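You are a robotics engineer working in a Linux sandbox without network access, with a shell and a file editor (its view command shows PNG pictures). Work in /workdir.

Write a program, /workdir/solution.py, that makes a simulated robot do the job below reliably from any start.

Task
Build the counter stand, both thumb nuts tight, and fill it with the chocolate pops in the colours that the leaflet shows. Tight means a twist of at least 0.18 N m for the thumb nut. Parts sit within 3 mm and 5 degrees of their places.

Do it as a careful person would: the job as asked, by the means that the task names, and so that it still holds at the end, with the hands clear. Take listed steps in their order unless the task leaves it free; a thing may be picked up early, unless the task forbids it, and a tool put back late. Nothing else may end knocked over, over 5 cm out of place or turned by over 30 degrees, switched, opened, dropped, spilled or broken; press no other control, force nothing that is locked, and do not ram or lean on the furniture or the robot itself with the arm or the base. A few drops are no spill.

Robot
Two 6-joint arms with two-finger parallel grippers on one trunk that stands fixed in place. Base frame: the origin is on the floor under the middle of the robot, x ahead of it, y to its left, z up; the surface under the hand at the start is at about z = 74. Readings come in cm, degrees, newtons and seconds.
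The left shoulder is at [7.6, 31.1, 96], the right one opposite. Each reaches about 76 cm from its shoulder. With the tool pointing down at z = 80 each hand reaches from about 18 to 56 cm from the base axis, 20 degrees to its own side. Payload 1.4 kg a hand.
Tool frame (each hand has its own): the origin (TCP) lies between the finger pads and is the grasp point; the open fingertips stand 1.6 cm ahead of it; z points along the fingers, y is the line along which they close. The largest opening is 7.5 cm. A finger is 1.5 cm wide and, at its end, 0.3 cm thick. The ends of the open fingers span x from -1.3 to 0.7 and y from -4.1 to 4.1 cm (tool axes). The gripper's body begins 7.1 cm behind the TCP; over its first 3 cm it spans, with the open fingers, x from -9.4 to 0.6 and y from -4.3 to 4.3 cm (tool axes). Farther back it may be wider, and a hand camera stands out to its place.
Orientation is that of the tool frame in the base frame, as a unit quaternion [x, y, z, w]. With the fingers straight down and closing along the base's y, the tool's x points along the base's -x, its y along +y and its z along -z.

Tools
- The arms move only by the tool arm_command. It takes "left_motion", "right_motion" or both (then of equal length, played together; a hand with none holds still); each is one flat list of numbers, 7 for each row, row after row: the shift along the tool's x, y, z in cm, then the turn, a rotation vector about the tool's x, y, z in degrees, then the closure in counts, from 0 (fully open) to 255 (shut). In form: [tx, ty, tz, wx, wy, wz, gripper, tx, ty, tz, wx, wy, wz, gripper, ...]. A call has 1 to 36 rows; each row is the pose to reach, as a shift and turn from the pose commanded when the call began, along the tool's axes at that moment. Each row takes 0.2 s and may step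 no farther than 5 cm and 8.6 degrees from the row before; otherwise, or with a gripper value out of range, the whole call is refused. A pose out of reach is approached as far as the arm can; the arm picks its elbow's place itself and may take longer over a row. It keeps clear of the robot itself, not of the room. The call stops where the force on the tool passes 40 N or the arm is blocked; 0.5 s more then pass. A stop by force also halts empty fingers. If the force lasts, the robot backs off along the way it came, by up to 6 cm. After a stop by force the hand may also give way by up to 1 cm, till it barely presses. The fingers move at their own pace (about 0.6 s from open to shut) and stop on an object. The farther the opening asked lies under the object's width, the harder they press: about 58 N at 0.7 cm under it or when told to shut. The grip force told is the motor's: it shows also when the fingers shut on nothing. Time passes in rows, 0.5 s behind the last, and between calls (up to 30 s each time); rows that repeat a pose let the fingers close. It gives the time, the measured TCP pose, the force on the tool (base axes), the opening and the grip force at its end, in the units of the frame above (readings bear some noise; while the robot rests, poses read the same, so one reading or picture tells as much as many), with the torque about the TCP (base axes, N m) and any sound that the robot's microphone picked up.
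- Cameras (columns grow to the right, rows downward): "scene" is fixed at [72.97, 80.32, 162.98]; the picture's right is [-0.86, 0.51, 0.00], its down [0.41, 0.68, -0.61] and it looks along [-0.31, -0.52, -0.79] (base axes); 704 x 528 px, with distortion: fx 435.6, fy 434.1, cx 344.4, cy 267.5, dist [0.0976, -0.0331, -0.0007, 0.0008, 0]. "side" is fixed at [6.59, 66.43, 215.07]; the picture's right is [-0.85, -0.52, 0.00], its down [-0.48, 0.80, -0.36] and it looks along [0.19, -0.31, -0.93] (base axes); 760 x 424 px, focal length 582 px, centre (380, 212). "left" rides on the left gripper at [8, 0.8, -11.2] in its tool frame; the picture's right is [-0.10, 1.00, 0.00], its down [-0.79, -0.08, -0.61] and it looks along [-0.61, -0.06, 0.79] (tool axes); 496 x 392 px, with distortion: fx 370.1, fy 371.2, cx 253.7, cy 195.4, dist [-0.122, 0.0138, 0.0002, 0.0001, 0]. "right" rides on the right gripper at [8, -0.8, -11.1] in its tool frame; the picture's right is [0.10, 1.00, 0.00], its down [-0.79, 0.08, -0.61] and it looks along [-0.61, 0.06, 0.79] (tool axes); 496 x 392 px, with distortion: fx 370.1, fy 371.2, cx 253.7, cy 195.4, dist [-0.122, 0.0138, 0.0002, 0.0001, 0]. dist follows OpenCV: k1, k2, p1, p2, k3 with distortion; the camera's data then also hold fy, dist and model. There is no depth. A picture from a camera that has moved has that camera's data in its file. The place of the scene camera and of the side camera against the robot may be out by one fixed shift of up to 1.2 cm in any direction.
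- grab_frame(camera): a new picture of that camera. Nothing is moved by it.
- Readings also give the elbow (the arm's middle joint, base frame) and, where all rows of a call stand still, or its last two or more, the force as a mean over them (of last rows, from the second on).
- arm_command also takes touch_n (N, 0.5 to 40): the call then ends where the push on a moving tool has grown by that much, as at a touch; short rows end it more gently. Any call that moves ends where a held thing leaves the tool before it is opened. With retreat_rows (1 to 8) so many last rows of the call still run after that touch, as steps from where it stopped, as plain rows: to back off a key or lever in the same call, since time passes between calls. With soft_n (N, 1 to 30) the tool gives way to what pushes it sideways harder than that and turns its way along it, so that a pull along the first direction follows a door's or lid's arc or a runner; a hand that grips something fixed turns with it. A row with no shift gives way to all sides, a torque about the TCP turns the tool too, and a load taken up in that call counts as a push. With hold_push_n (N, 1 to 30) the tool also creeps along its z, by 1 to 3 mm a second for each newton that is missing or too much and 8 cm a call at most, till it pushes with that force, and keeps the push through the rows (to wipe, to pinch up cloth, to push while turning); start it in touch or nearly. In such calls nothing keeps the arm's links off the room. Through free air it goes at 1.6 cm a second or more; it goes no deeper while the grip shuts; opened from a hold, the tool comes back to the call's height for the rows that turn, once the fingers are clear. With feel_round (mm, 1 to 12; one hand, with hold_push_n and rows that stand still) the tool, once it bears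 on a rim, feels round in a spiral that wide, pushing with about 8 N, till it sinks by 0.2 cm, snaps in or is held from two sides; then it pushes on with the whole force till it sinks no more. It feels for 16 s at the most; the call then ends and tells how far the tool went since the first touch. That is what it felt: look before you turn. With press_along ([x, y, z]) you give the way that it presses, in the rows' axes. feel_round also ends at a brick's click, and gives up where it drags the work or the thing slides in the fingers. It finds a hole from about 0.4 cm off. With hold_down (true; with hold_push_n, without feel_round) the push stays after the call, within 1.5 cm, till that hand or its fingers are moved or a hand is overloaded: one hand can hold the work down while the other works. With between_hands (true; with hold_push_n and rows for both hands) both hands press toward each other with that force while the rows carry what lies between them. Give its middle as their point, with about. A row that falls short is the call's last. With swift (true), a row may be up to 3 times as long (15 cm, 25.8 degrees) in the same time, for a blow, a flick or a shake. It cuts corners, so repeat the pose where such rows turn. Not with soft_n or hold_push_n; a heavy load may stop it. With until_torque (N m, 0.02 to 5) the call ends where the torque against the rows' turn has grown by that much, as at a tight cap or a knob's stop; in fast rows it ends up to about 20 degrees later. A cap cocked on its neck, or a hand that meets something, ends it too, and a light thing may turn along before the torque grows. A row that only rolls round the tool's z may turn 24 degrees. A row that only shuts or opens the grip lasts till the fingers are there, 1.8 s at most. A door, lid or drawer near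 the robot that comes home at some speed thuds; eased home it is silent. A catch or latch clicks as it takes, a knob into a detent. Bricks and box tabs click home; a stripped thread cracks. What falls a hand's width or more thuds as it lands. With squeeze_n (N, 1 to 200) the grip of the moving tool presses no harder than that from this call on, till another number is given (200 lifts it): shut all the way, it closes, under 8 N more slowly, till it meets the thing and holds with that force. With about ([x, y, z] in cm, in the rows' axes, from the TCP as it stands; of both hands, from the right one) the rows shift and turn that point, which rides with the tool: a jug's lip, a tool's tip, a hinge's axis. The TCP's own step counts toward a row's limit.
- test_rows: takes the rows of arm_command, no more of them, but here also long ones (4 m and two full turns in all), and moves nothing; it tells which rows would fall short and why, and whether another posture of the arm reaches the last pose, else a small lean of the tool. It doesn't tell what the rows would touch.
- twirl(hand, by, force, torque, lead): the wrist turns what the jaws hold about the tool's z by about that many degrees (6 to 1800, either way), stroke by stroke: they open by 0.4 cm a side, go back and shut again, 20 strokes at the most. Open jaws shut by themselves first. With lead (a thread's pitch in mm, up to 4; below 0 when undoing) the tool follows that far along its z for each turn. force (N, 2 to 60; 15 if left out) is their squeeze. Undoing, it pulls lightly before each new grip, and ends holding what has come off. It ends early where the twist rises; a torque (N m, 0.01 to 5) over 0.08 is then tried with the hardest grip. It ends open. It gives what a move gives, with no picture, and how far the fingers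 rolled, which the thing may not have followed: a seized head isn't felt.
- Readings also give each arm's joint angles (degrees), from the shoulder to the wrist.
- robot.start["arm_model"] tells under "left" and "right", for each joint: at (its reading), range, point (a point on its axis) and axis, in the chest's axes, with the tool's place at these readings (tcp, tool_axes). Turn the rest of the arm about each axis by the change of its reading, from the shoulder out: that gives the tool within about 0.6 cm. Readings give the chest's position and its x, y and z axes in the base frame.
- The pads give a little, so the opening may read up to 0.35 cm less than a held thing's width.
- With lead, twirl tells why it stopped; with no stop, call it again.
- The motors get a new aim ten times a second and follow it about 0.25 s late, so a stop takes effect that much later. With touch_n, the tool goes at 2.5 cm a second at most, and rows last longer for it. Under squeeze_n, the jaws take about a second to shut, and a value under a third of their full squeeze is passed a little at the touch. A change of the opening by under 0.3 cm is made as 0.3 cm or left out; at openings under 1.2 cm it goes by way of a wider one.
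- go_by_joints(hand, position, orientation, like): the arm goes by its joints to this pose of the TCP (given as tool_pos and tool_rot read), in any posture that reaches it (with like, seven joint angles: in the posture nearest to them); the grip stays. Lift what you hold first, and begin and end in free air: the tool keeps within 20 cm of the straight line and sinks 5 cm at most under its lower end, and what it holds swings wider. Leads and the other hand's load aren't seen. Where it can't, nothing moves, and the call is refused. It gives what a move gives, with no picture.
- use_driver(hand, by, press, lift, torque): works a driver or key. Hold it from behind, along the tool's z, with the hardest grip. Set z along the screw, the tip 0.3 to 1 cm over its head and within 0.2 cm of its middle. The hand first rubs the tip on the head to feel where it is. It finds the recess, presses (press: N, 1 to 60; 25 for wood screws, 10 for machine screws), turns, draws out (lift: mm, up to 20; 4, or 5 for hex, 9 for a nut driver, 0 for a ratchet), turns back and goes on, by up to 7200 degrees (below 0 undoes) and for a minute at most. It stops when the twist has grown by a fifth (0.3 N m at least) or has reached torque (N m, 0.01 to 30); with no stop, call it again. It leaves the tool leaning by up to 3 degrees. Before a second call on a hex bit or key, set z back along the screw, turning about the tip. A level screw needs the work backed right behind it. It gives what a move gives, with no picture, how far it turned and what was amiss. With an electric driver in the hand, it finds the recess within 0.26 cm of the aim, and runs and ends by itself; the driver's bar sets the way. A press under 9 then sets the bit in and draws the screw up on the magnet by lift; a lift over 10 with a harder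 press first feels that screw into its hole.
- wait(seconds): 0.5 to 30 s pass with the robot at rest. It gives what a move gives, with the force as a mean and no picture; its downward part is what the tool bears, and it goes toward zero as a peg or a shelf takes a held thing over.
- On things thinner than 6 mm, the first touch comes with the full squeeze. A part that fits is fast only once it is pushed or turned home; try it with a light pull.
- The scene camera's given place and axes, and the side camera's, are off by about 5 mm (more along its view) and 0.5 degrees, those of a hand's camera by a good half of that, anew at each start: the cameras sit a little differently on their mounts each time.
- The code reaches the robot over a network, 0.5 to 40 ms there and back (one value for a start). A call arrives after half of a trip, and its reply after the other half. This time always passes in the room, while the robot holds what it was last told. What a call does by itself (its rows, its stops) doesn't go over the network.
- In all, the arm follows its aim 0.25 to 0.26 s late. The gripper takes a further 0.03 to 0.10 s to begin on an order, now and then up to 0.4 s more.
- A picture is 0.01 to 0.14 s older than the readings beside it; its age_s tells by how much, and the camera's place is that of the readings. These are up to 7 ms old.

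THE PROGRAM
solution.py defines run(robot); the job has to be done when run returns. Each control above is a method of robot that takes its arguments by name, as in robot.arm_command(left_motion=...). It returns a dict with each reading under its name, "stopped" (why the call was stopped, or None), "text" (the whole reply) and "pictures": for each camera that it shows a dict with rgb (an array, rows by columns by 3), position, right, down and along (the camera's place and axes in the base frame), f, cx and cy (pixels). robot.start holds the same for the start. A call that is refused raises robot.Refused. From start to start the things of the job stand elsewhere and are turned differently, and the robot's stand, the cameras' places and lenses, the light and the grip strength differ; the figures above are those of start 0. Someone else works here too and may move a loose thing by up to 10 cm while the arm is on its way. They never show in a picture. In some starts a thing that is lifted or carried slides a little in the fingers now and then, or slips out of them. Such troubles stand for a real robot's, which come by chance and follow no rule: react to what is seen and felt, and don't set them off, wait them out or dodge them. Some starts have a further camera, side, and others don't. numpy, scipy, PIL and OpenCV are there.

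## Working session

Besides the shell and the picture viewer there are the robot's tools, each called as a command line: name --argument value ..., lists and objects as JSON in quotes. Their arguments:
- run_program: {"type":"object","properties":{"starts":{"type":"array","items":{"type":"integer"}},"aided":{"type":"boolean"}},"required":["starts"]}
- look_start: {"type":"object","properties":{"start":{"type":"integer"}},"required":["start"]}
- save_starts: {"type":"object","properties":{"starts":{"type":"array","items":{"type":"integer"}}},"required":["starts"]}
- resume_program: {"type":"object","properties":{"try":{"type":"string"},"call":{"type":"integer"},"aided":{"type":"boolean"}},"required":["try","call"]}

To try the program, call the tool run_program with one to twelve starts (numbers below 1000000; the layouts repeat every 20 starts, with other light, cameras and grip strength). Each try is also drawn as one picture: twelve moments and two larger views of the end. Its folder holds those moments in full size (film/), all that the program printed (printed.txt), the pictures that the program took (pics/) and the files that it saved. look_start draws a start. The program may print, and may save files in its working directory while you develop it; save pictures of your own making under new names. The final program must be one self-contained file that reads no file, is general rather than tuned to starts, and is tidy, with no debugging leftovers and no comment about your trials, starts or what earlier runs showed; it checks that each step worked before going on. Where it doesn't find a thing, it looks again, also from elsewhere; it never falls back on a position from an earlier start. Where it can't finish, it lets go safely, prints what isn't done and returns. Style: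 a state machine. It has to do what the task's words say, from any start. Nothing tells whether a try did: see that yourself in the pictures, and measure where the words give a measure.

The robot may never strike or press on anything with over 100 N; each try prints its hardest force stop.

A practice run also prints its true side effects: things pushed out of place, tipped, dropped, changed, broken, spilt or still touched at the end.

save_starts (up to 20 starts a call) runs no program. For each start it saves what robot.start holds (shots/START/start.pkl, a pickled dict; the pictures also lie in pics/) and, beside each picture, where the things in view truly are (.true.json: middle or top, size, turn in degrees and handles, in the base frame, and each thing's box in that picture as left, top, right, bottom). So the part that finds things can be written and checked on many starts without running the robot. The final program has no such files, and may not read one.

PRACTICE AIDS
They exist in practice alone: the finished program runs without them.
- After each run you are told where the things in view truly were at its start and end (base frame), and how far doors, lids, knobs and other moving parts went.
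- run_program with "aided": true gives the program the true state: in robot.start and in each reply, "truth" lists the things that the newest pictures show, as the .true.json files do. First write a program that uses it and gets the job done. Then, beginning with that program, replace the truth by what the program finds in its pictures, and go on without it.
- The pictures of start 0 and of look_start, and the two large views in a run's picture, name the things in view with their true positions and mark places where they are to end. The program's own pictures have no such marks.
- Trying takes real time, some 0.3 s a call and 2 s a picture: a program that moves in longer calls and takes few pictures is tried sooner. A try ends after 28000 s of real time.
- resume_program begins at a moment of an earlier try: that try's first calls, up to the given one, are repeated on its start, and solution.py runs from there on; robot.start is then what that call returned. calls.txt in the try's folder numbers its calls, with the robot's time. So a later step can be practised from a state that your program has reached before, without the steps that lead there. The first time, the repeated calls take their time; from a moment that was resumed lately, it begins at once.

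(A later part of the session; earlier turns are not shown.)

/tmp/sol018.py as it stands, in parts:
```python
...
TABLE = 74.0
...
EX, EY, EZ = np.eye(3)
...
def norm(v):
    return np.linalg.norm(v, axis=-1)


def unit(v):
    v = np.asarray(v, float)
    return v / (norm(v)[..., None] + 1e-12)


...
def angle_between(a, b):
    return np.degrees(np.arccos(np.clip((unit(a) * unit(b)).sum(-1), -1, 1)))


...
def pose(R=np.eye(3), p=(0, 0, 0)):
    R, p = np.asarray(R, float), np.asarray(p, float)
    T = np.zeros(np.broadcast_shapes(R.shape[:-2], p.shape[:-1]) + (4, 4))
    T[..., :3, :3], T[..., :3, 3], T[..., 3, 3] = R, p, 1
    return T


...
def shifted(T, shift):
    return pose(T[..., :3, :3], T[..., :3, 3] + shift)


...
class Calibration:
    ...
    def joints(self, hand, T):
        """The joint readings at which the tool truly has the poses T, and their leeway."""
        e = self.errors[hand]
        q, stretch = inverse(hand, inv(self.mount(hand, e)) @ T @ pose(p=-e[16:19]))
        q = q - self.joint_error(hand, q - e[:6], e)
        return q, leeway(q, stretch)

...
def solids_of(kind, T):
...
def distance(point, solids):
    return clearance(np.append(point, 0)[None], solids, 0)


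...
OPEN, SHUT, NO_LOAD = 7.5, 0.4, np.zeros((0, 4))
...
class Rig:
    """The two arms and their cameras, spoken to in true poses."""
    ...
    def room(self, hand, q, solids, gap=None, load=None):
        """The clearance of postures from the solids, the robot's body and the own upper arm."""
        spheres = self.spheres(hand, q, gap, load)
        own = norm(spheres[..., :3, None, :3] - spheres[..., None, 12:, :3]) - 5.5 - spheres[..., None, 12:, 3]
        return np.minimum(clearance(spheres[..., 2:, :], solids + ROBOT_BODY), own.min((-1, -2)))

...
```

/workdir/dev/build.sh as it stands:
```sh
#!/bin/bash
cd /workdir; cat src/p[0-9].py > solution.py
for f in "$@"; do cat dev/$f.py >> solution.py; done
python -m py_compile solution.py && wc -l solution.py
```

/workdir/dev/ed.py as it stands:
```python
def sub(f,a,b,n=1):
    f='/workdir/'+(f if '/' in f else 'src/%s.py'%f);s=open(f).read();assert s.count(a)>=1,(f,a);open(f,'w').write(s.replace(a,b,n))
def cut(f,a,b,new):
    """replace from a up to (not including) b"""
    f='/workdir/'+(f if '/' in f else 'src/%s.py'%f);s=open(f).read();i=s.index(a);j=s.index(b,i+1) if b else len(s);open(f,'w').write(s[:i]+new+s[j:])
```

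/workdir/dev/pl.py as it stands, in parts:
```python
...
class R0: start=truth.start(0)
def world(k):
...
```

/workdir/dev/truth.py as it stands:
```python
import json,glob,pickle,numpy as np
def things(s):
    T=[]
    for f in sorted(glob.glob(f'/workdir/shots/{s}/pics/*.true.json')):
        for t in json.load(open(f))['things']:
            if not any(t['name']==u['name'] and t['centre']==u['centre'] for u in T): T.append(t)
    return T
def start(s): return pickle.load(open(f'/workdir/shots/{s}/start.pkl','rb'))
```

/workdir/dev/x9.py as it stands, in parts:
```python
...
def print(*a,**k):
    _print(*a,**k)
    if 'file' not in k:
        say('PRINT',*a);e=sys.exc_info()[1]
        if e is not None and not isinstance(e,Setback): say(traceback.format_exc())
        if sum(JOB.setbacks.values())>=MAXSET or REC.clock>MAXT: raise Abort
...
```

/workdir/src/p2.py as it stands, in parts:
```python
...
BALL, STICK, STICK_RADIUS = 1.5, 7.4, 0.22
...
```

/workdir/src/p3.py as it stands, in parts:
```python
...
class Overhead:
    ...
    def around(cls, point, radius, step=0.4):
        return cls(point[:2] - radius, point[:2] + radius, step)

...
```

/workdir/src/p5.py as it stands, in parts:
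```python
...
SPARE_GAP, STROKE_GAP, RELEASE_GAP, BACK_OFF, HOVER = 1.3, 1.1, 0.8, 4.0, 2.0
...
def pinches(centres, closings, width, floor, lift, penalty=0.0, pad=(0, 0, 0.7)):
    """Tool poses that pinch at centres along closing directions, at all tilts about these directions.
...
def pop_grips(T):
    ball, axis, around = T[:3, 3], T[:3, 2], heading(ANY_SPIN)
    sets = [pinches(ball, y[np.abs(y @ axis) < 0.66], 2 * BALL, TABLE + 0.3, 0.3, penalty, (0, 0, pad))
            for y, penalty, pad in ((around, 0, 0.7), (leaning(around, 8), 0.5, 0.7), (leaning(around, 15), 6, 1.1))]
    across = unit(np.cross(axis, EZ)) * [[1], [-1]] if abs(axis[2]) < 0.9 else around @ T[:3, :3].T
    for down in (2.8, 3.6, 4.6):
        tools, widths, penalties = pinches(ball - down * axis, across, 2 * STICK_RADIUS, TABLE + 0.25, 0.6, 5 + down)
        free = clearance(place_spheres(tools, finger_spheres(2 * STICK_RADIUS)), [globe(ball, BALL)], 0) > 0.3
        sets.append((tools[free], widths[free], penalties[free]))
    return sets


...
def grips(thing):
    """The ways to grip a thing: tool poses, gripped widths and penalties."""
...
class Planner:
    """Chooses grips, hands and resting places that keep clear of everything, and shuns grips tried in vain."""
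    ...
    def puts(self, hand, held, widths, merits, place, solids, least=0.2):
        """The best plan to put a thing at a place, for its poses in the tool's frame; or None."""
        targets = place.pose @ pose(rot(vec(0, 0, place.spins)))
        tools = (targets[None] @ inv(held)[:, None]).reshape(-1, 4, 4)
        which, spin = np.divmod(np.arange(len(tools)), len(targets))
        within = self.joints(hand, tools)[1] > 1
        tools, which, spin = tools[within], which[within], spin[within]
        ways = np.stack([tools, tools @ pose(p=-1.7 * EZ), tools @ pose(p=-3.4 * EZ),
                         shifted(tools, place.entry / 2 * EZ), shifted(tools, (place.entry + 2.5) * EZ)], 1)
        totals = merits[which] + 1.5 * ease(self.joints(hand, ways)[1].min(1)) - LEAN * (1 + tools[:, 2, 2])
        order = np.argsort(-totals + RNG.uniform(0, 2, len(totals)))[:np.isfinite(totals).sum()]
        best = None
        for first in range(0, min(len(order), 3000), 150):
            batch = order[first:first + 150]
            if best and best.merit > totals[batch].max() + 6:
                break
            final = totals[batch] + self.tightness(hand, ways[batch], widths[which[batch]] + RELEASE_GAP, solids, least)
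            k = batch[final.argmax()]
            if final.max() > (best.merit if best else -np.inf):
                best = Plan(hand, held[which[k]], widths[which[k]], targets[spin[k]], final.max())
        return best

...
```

View /workdir/v/a.png

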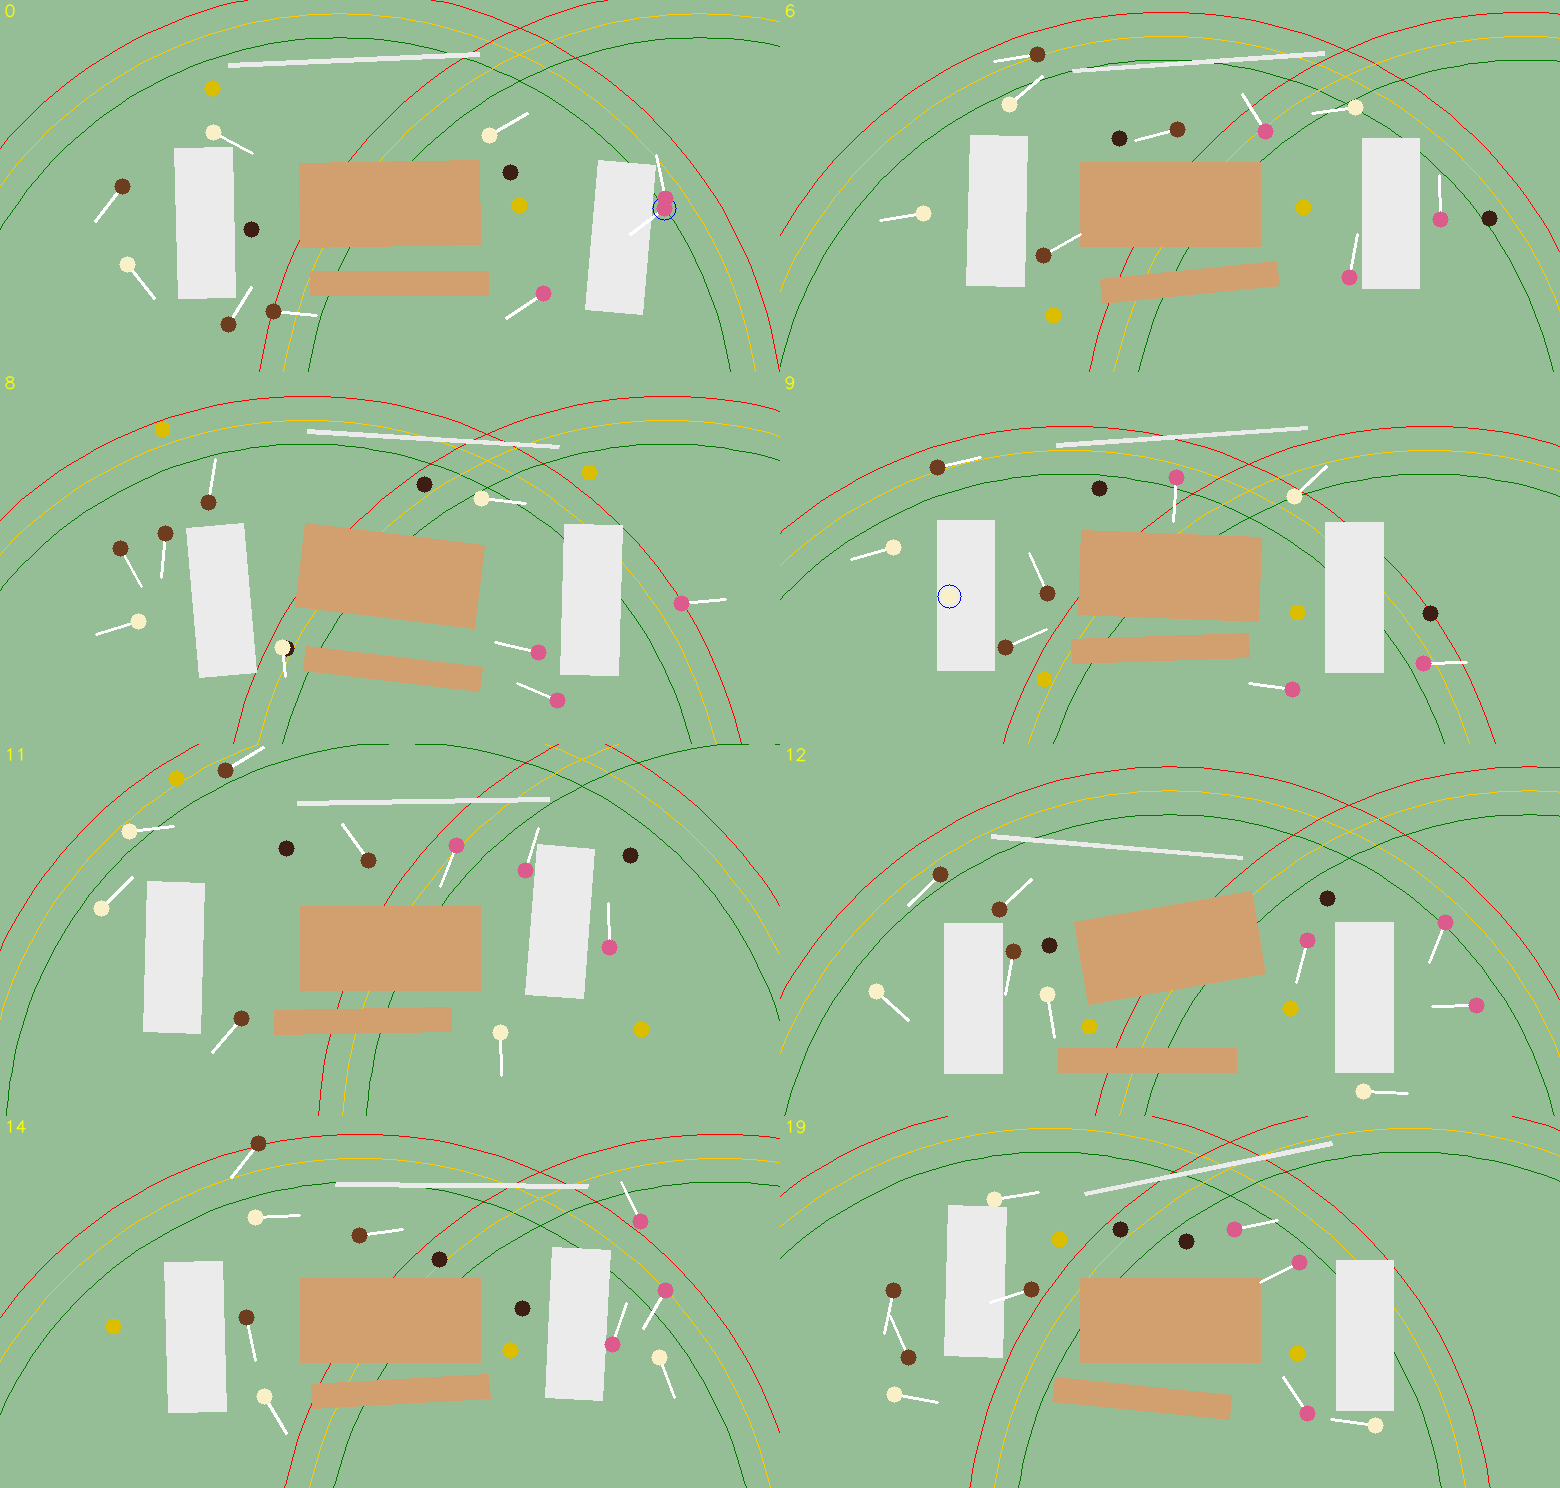

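```bash
cd /workdir; sed -n 1,175p src/p1.py; sed -n 1,110p src/p2.py
```

```text
"""Builds the chocolate pop stand and fills it as its leaflet shows.

Lengths are in cm and angles in degrees. A pose is a 4 x 4 matrix in the robot's base frame; a
twist is a rotation vector followed by a shift. The job itself is the state machine in class Job.
"""
from collections import Counter, namedtuple
from functools import cached_property, lru_cache, partial

import cv2
import numpy as np
from scipy import ndimage
from scipy.spatial.transform import Rotation

TABLE = 74.0
HANDS = ('left', 'right')
OTHER = {'left': 'right', 'right': 'left'}
EX, EY, EZ = np.eye(3)
RNG = np.random.default_rng(0)


class Setback(Exception):
    """A step did not work out; the state machine looks again and tries anew."""


# ------------------------------------------------------------------------------------ geometry

def norm(v):
    return np.linalg.norm(v, axis=-1)


def unit(v):
    v = np.asarray(v, float)
    return v / (norm(v)[..., None] + 1e-12)


def vec(*columns):
    return np.stack(np.broadcast_arrays(*columns), -1).astype(float)


def grid(*axes):
    return np.stack(np.meshgrid(*axes, indexing='ij'), -1).reshape(-1, len(axes)).astype(float)


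def heading(angle):
    return vec(np.cos(np.radians(angle)), np.sin(np.radians(angle)), 0)


def bearing(v):
    return np.degrees(np.arctan2(v[..., 1], v[..., 0]))


def angle_between(a, b):
    return np.degrees(np.arccos(np.clip((unit(a) * unit(b)).sum(-1), -1, 1)))


def rot(v):
    v = np.asarray(v, float)
    return Rotation.from_rotvec(v.reshape(-1, 3), degrees=True).as_matrix().reshape(v.shape + (3,))


def rotvec(R):
    return Rotation.from_matrix(R.reshape(-1, 3, 3)).as_rotvec(degrees=True).reshape(R.shape[:-1])


def pose(R=np.eye(3), p=(0, 0, 0)):
    R, p = np.asarray(R, float), np.asarray(p, float)
    T = np.zeros(np.broadcast_shapes(R.shape[:-2], p.shape[:-1]) + (4, 4))
    T[..., :3, :3], T[..., :3, 3], T[..., 3, 3] = R, p, 1
    return T


def flat(x, y, yaw=0.0, z=TABLE):
    return pose(rot(vec(0, 0, yaw)), vec(x, y, z))


def along(p, z, x=(0.6, 0.64, 0.48)):
    """The pose at p with the given z axis and its x axis as near to x as can be."""
    z = unit(z)
    y = unit(np.cross(z, x))
    return pose(np.stack(np.broadcast_arrays(np.cross(y, z), y, z), -1), p)


def inv(T):
    R = np.swapaxes(T[..., :3, :3], -1, -2)
    return pose(R, -(R @ T[..., :3, 3:])[..., 0])


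def apply(T, points):
    """Points (n x 3) given in the frame of each pose of T, in the outer frame."""
    points = np.asarray(points, float)
    if points.ndim == 1:
        return T[..., :3, :3] @ points + T[..., :3, 3]
    return points @ np.swapaxes(T[..., :3, :3], -1, -2) + T[..., None, :3, 3]


def shifted(T, shift):
    return pose(T[..., :3, :3], T[..., :3, 3] + shift)


def twisted(T, twist):
    return pose(rot(twist[..., :3]) @ T[..., :3, :3], T[..., :3, 3] + twist[..., 3:])


def twist_to(A, B):
    """The twist, in base axes, that takes pose A to pose B."""
    turn = rotvec(B[..., :3, :3] @ np.swapaxes(A[..., :3, :3], -1, -2))
    return np.concatenate([turn, B[..., :3, 3] - A[..., :3, 3]], -1)


def turned(T, turn, pivot):
    """T turned by a rotation vector about a point."""
    R = rot(turn)
    return pose(R @ T[..., :3, :3], (R @ (T[..., :3, 3] - pivot)[..., None])[..., 0] + pivot)


def spread(*sigmas):
    return np.diag(np.square(np.hstack(sigmas)))


# ---------------------------------------------------------------------------------- kinematics

SIDE = {'left': 1, 'right': -1}
JOINT_AXES = np.array([EZ, EY, EY, EY, EZ, EX])
LINKS = np.array([[0, 0, 0], [2, 0, 0], [0, 0, 26.4], [24.5, 0, 6], [7.4, 0, 0], [0, 0, 0]])
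FLANGE_TO_TOOL = pose([[0, 0, 1], [0, 1, 0], [-1, 0, 0]], [16.63, 0, -4.4])
JOINT_LOW = np.array([-110, -88, -76, -88, -88, -118.0])
JOINT_HIGH = np.array([110, 118, 85, 88, 88, 118.0])


def shoulder(hand):
    return np.array([6.0, 30.0 * SIDE[hand], 96.0])


def camera_mount(hand):
    side = SIDE[hand]
    return along([8.04, 0.8 * side, -11.15], [-0.609, -0.06 * side, 0.791], [-0.0985 * side, 0.995, 0])


def joint_frames(hand, q):
    frames = [pose(p=shoulder(hand))]
    for i in range(6):
        frames.append(frames[-1] @ pose(rot(q[..., i, None] * JOINT_AXES[i]), LINKS[i]))
    return frames[1:]


def forward(hand, q):
    return joint_frames(hand, q)[-1] @ FLANGE_TO_TOOL


def inverse(hand, T):
    """Joint angles for tool poses, elbow up, and by how much the arm could stretch farther."""
    x, y, z = (T[..., :3, i] for i in range(3))
    wrist = T[..., :3, 3] - 4.4 * x - 16.63 * z - shoulder(hand)
    swing = bearing(wrist)
    out, side = heading(swing), heading(swing + 90)
    pitch = np.arctan2(-z[..., 2], (z * out).sum(-1))
    normal = out * np.sin(pitch)[..., None] + EZ * np.cos(pitch)[..., None]
    roll = np.arctan2((y * normal).sum(-1), -(x * normal).sum(-1))
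    yaw = np.arcsin(np.clip((z * side).sum(-1), -1, 1))
    r = norm(wrist[..., :2]) - 2 - 7.4 * np.cos(pitch)
    h = wrist[..., 2] + 7.4 * np.sin(pitch)
    upper, fore = 26.4, np.hypot(24.5, 6)
    bend = np.arccos(np.clip((r * r + h * h - upper ** 2 - fore ** 2) / (2 * upper * fore), -1, 1))
    lift = np.arctan2(r, h) - np.arctan2(fore * np.sin(bend), upper + fore * np.cos(bend))
    elbow = bend - np.arctan2(24.5, 6)
    nod = (pitch - lift - elbow + np.pi) % (2 * np.pi) - np.pi
    q = np.degrees(vec(np.radians(swing), lift, elbow, nod, yaw, roll))
    return q, upper + fore - np.hypot(r, h)


def leeway(q, stretch):
    """How far a posture is from its limits, in degrees; 1 cm of stretch counts as 10."""
    joints = np.minimum(q - JOINT_LOW, JOINT_HIGH - q)[..., [0, 1, 3, 4, 5]].min(-1)
    return np.minimum(np.minimum(joints, JOINT_HIGH[2] - q[..., 2]), 10 * stretch)


# -------------------------------------------------------------------------------------- shapes

# A convex piece of a thing: the hull of its corners, grown by a radius; the colour of the piece;
# the colour against which its outline counts (None: any other); the spacing of outline samples.
Piece = namedtuple('Piece', 'corners radius colour ground spacing')


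def box_corners(half_x, half_y, low, high, inset=0.0):
    return grid([inset - half_x, half_x - inset], [inset - half_y, half_y - inset], [low + inset, high - inset])


def tube_corners(x, y, radius, low, high):
    rim = heading(np.arange(0, 360, 15)) * radius * 1.005
    return np.vstack([rim + [x, y, low], rim + [x, y, high]])


# The stand's frame: origin on the table under its middle, x from the front sockets to the rods.
BASE_TOP, SOCKET, ROD_TOP = 2.2, 1.8, 9.4
PILLAR_HEIGHT, NUT_HEIGHT, NUT_WIDTH, SHELF_THICK = 5.0, 1.6, 2.8, 1.0
SHELF_TOP = BASE_TOP + PILLAR_HEIGHT + SHELF_THICK
ROW_X, ROD_Y = 4.2, 12.5
BASE_ROW, SHELF_ROW = 5.4 * np.arange(2, -3, -1), 5.4 * np.arange(1.5, -2, -1)
BALL, STICK, STICK_RADIUS = 1.5, 7.4, 0.22

BASE_SHAPE = [Piece(box_corners(7, 15, 0.13, BASE_TOP, 0.18), 0.18, 'wood', 'table', 0.5)] + [
    Piece(tube_corners(-ROW_X, y, 0.7, BASE_TOP, BASE_TOP + SOCKET), 0, 'brass', 'plain', 0.3) for y in BASE_ROW]
THREADS = {y: Piece(tube_corners(ROW_X, y, 0.37, 8.26, 9.35), 0, 'steel', 'plain', 0.13) for y in (ROD_Y, -ROD_Y)}
SHELF_SHAPE = [Piece(box_corners(2, 14.8, -SHELF_THICK / 2, SHELF_THICK / 2, 0.1), 0.1, 'wood', 'table', 0.5)] + [
    Piece(tube_corners(0, y, 0.7, SHELF_THICK / 2, SHELF_THICK / 2 + SOCKET), 0, 'brass', 'plain', 0.3)
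    for y in SHELF_ROW]

# The leaflet's frame: origin under the middle of its lower edge, x away from the reader.
PAGE = pose(rot(30 * EY))
DIAGRAM, DIAGRAM_SCALE = PAGE @ along([0, -15.5, 6.6], -EX, EZ), 0.307
DIAGRAM_SHAPE = [Piece(DIAGRAM_SCALE * box_corners(7, 15, -0.02, 0.02), 0, 'ink', 'paper', 0.15)]
FLAVOURS = ('milk', 'white', 'ruby')
ROUND = {'pillar': (1.2, PILLAR_HEIGHT / 2), 'nut': (NUT_WIDTH / 2, NUT_HEIGHT / 2)}

# A pop's frame has its origin in the ball and z pointing from the stick's tip to the ball.
SHAPES = {
    'shelf': SHELF_SHAPE,
    'pillar': [Piece(tube_corners(0, 0, 1.2, -PILLAR_HEIGHT / 2, PILLAR_HEIGHT / 2), 0, 'brown', None, 0.25)],
    'nut': [Piece(tube_corners(0, 0, 1.25, 0.15 - NUT_HEIGHT / 2, NUT_HEIGHT / 2 - 0.15), 0.15, 'metal', None, 0.15)],
    'block': [Piece(box_corners(4.8, 12.5, 0, 2.6), 0, 'paper', 'table', 0.7)],
    'leaflet': [Piece(apply(PAGE, box_corners(0.02, 21, 0, 29.7)), 0, 'paper', 'table', 0.7)],
    **{flavour: [Piece(np.zeros((1, 3)), BALL, flavour, None, 0.2),
                 Piece(vec(0, 0, [-BALL - 0.5, STICK_RADIUS - STICK]), STICK_RADIUS, 'stick', None, 0.2)]
       for flavour in FLAVOURS}}

# Three thin rings are drizzled round each ball, square to the stick.
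RINGS = {flavour: [Piece(rot(vec(0, 0, np.arange(0, 360, 8))) @ rot(-latitude * EY) @ (1.553 * EX), 0, flavour, 'ring', 0)
                   for latitude in (10, 33, 56)] for flavour in FLAVOURS}


def placed(shape, T):
    return [piece._replace(corners=apply(T, piece.corners)) for piece in shape]


def lying(angle):
    """The direction from the ball to the tip of a pop that lies on the table with this heading."""
    drop = (BALL - STICK_RADIUS) / STICK
    return heading(angle) * np.sqrt(1 - drop ** 2) - drop * EZ


def finger_corners(side, gap):
    """A finger as three convex pieces, from its tip backward, in the tool's frame."""
    cuts = [(1.6, -0.57, 0.67, 0.28), (-1.4, -2.84, 0.78, 0.72), (-3.0, -4.1, 0.7, 1.3),
            (-5.4, -10.3, 0.7, 2.4), (-7.1, -10.3, 0.7, 2.4)]
    rings = [grid([back, front], [side * gap / 2, side * (gap / 2 + thick)], [z]) for z, back, front, thick in cuts]
    return [np.vstack(rings[:2]), np.vstack(rings[1:3]), np.vstack(rings[2:])]


FINGERTIP_SHAPE = [Piece(finger_corners(side, 7.62)[0], 0, 'dark', None, 0.15) for side in (1, -1)]


def outline(piece, T, eye):
    """Points on the outline of a piece as seen from the eye, and the outward normals there."""
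    corners = apply(T, piece.corners)
    if piece.ground == 'ring':
        corners = corners[angle_between(corners - T[:3, 3], eye - corners) < 68]
        return corners, unit(np.cross(np.cross(T[:3, 2], corners - T[:3, 3]), corners - eye))
    view = along(eye, corners.mean(0) - eye)
    local = apply(inv(view), corners)
    if len(corners) == 1:
        count = int(2 * np.pi * piece.radius / piece.spacing)
        lean = min(piece.radius / local[0, 2], 0.9)
        normals = (heading(np.arange(count) * 360 / count) * np.sqrt(1 - lean ** 2) - lean * EZ) @ view[:3, :3].T
        return corners + piece.radius * normals, normals
    seen = 100 * local[:, :2] / np.maximum(local[:, 2:], 1)
    a = corners[cv2.convexHull(seen.astype(np.float32), returnPoints=False)[:, 0]]
    b = np.roll(a, -1, 0)
    counts = np.maximum(norm(b - a) // piece.spacing, 1).astype(int)
    side = np.repeat(np.arange(len(a)), counts)
    share = (np.arange(len(side)) - np.repeat(np.cumsum(counts) - counts, counts) + 0.5) / counts[side]
    normals = unit(np.cross(b - eye, a - eye))[side]
    return a[side] + (b - a)[side] * share[:, None] + piece.radius * normals, normals


# ------------------------------------------------------------------------------------ pictures

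def above(x, limit, width):
    return 0.5 + 0.5 * np.tanh((x - limit) / (2 * width))


def below(x, limit, width):
    return above(-x, -limit, width)


# How much a pixel looks like each material, from its redness, blueness and brightness: the logs
```

```bash
cd /workdir/dev; cat > tmp.py <<'E'
from ed import *
sub('p5','''    across = unit(np.cross(axis, EZ)) * [[1], [-1]] if abs(axis[2]) < 0.9 else around @ T[:3, :3].T
    for down in (2.8, 3.6, 4.6):''','''    lengthwise = around[np.abs(around @ axis) > 0.7]
    over_stick = unit(lengthwise - 0.3 * np.sign(lengthwise @ axis)[:, None] * EZ)
    sets.append(pinches(ball, over_stick, 2 * BALL, TABLE + 0.27, 0.42, 10, (0, 0, 1.1)))
    across = unit(np.cross(axis, EZ)) * [[1], [-1]] if abs(axis[2]) < 0.9 else around @ T[:3, :3].T
    for down in (2.8, 3.6, 4.6, 5.6):''')
sub('p5',"within = self.joints(hand, tools)[1] > 1\n","within = (self.joints(hand, tools)[1] > 1) & (np.abs(tools[:, 2, 1]) < 0.7)\n")
E
python tmp.py; ./build.sh dbg x9; cat lib.py | head -30; (python pl.py 0 6 8 9 > /tmp/a.txt &  python pl.py 11 12 14 19 > /tmp/b.txt; wait); cat /tmp/a.txt /tmp/b.txt
```

```text
2504 solution.py
import glob,os,sys,pickle
os.environ['OMP_NUM_THREADS']=os.environ['OPENBLAS_NUM_THREADS']='1'
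for _f in sorted(glob.glob('/workdir/src/p[0-9].py')): exec(compile(open(_f).read(),_f,'exec'))
from mont import mont
import truth
np.set_printoptions(precision=2,suppress=True,linewidth=200)
cv2.setNumThreads(1)
def bgr(p,Z=1,g=.8):
    im=cv2.cvtColor(np.clip((p.rgb/255.)**g*255,0,255).astype(np.uint8),cv2.COLOR_RGB2BGR)
    return cv2.resize(im,None,fx=Z,fy=Z,interpolation=cv2.INTER_CUBIC)
def dots(im,uv,col,Z=1,r=1):
    for u in np.reshape(uv,(-1,2)): cv2.circle(im,tuple(int(v) for v in ((u+.5)*Z-.5)*16),r*12,col,-1,cv2.LINE_AA,4)
def draw(im,p,shape,T,Z=1,col=(0,0,255)):
    for piece in shape:
        P,N=outline(piece,T,p.eye);s=p.sees(P);dots(im,p.project(P[s]),col,Z);dots(im,p.project(P[~s]),(255,0,255),Z)
def rd(r,h): return pose(Rotation.from_quat(r[h+'_tool_rot']).as_matrix(),r[h+'_tool_pos'])
0 pL41 pL40 sL39 nL36 nL34 rR31 mL34 wL34 rR32 mL33 wL26 rR21 mL29 wL9 34s
6 pL40 pL36 sL38 nL36 nL36 rL35 mL25 wL33 rL35 mL24 wL25 rL22 (mL45) mL37 wR34 40s
8 pL38 pL35 sL33 (nR44) nL35 n--([74.4, 54.2, 74.8], 72.6) rL30 mL34 wL33 rR33 mL12 wL21 rR32 (mL46) mL37 (wL45) wL36 58s
9 ! (rL41|) pL38 pR38 sL23* nL35 nL33 rL35 mL35 wL38 rL34 mL28 wL27 rR33 m--([73.1, 51.9, 75.4], 70.6) wR31 37s
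11 pL40 pL39 sL40 nL36 nL9 rL36 mL34 wL32 rL13 mL34 wL22 (rL45) rL37 (mL45) mL37 (wL39) wL36 63s
12 pL40 pL39 sL37 nL36 nL35 rL24 mL34 wL35 rR30 (mL45) mL37 wL29 rR28 (mL40) mL33 (wL43) wL34 44s
14 ! (pL52) pL40 pL40 sL38 nL36 nL34 rL21| mL34 wL30 rR30 mL26 wR30 rR29 m--([78.5, 46.9, 75.4], 74.4) wL19 34s
19 pL40 pL40 sL35 nL36 nR35 rL36 mL35 wL31 rR34 mL27 wR19| rR30 mL20 w--([64.0, 39.2, 75.4], 58.8) 39s
```

```bash
cd /workdir/dev; cat > tmp.py <<'E'
from pl import *
pl=Planner(Rig(R0))
for k,x,y in ((19,64,39.2),(9,73.1,51.9)):
    S,things=world(k);t=min(things,key=lambda t:norm(t.point-[x,y,75.4]))
    W=solids_of('base',S)+[s for u in things if u is not t for s in u.solids]
    print(k,t.point,t.pose[:3,2],'dist',distance(t.point,W),[(u.kind,round(float(distance(t.point,u.solids)),2)) for u in things if u is not t and distance(t.point,u.solids)<2.9])
    tools,widths,pen=grips(t);h='left'
    ways=np.stack([tools, tools @ pose(p=-1.3 * EZ), tools @ pose(p=-2.6 * EZ), tools @ pose(p=-BACK_OFF * EZ), shifted(tools, 2.5 * EZ)], 1)
    q,m=pl.joints(h,ways);ok=m.min(1)>-8
    r=np.array([pl.rig.room(h,q[i],W+t.solids,widths[i]+SPARE_GAP,NO_LOAD) for i in np.flatnonzero(ok)])
    sc=np.minimum(r.min(1)-.2,(m[ok].min(1)-1)/10)
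    for j in np.argsort(-sc)[:8]:
        i=np.flatnonzero(ok)[j];print('  w',widths[i],'pen %.1f'%pen[i],'tilt %.0f'%angle_between(tools[i,:3,2],-EZ),'y',tools[i,:3,1],'x',tools[i,:3,0],'margin',m[i].round(0),'room',r[j], 'own',pl.rig.room(h,q[i,0],t.solids,widths[i]+SPARE_GAP,NO_LOAD).round(2))
E
python tmp.py
```

```text
19 [64.05 39.17 75.41] [-0.15  0.97  0.17] dist 1.2254201396156752 [('block', 1.23)]
  w 3.0 pen 11.0 tilt 38 y [ 0.17  0.94 -0.29] x [-0.84 -0.02 -0.55] margin [24. 28. 32. 36. 22.] room [-0.21 -0.2  -0.21  0.89  0.97] own 0.35
  w 3.0 pen 11.1 tilt 45 y [ 0.33  0.9  -0.29] x [-0.76  0.07 -0.64] margin [30. 34. 38. 42. 29.] room [-0.22  0.01  0.01  0.6   0.97] own 0.35
  w 3.0 pen 11.0 tilt 38 y [ 0.33  0.9  -0.29] x [-0.83  0.13 -0.55] margin [ 4.  7.  9. 12.  2.] room [-0.23  0.1   0.28  0.89  0.97] own 0.35
  w 3.0 pen 10.9 tilt 32 y [-0.    0.96 -0.29] x [-0.88 -0.13 -0.45] margin [11. 15. 19. 22.  9.] room [-0.38 -0.25 -0.06  1.13  0.8 ] own 0.35
  w 3.0 pen 11.1 tilt 45 y [ 0.17  0.94 -0.29] x [-0.77 -0.06 -0.64] margin [52. 58. 58. 57. 50.] room [-0.39 -0.39 -0.4   0.6   0.97] own 0.35
  w 3.0 pen 11.1 tilt 49 y [ 0.33  0.9  -0.29] x [-0.71  0.04 -0.7 ] margin [49. 50. 49. 49. 48.] room [-0.42 -0.11 -0.18  0.37  0.96] own 0.35
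  w 3.0 pen 11.1 tilt 49 y [ 0.48  0.83 -0.29] x [-0.7   0.16 -0.7 ] margin [22. 25. 28. 30. 21.] room [-0.47 -0.07  0.2   0.37  0.96] own 0.35
  w 3.0 pen 11.1 tilt 45 y [ 0.48  0.83 -0.29] x [-0.74  0.21 -0.64] margin [ 5.  8. 10. 11.  4.] room [-0.49  0.01  0.4   0.62  0.97] own 0.35
9 [73.15 51.93 75.41] [-0.22  0.96  0.17] dist 3.0 []
  w 3.0 pen 11.1 tilt 56 y [-0.73  0.62 -0.29] x [-0.2  -0.6  -0.77] margin [10. 20. 30. 40. 10.] room [-0.08  0.61  1.42  2.38  0.89] own 0.35
  w 3.0 pen 11.1 tilt 58 y [-0.73  0.62 -0.29] x [-0.18 -0.58 -0.79] margin [14. 24. 34. 45. 15.] room [-0.16  0.53  1.23  1.98  0.59] own -0.16
  w 3.0 pen 11.1 tilt 54 y [-0.73  0.62 -0.29] x [-0.22 -0.62 -0.75] margin [ 5. 15. 25. 35.  6.] room [-0.2   0.59  1.5   2.52  0.96] own 0.35
  w 3.0 pen 11.1 tilt 52 y [-0.73  0.62 -0.29] x [-0.24 -0.63 -0.73] margin [ 0. 10. 20. 30.  1.] room [-0.22  0.7   1.67  2.73  0.96] own 0.35
  w 3.0 pen 11.1 tilt 49 y [-0.62  0.73 -0.29] x [-0.39 -0.6  -0.7 ] margin [-5.  5. 14. 25. -5.] room [-0.42  0.43  1.27  2.21  1.18] own 0.36
  w 3.0 pen 11.1 tilt 49 y [-0.73  0.62 -0.29] x [-0.28 -0.66 -0.7 ] margin [-7.  2. 11. 21. -7.] room [0.19 0.91 1.71 2.84 1.38] own 0.27
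  w 3.0 pen 11.1 tilt 60 y [-0.73  0.62 -0.29] x [-0.14 -0.55 -0.82] margin [20. 30. 41. 51. 21.] room [-0.95 -0.31  0.33  1.02  0.31] own -0.95
  w 3.0 pen 11.1 tilt 52 y [-0.33  0.9  -0.29] x [-0.53 -0.43 -0.73] margin [-5.  5. 15. 25. -5.] room [-1.18 -0.4   0.4   1.27  1.01] own 0.36
```

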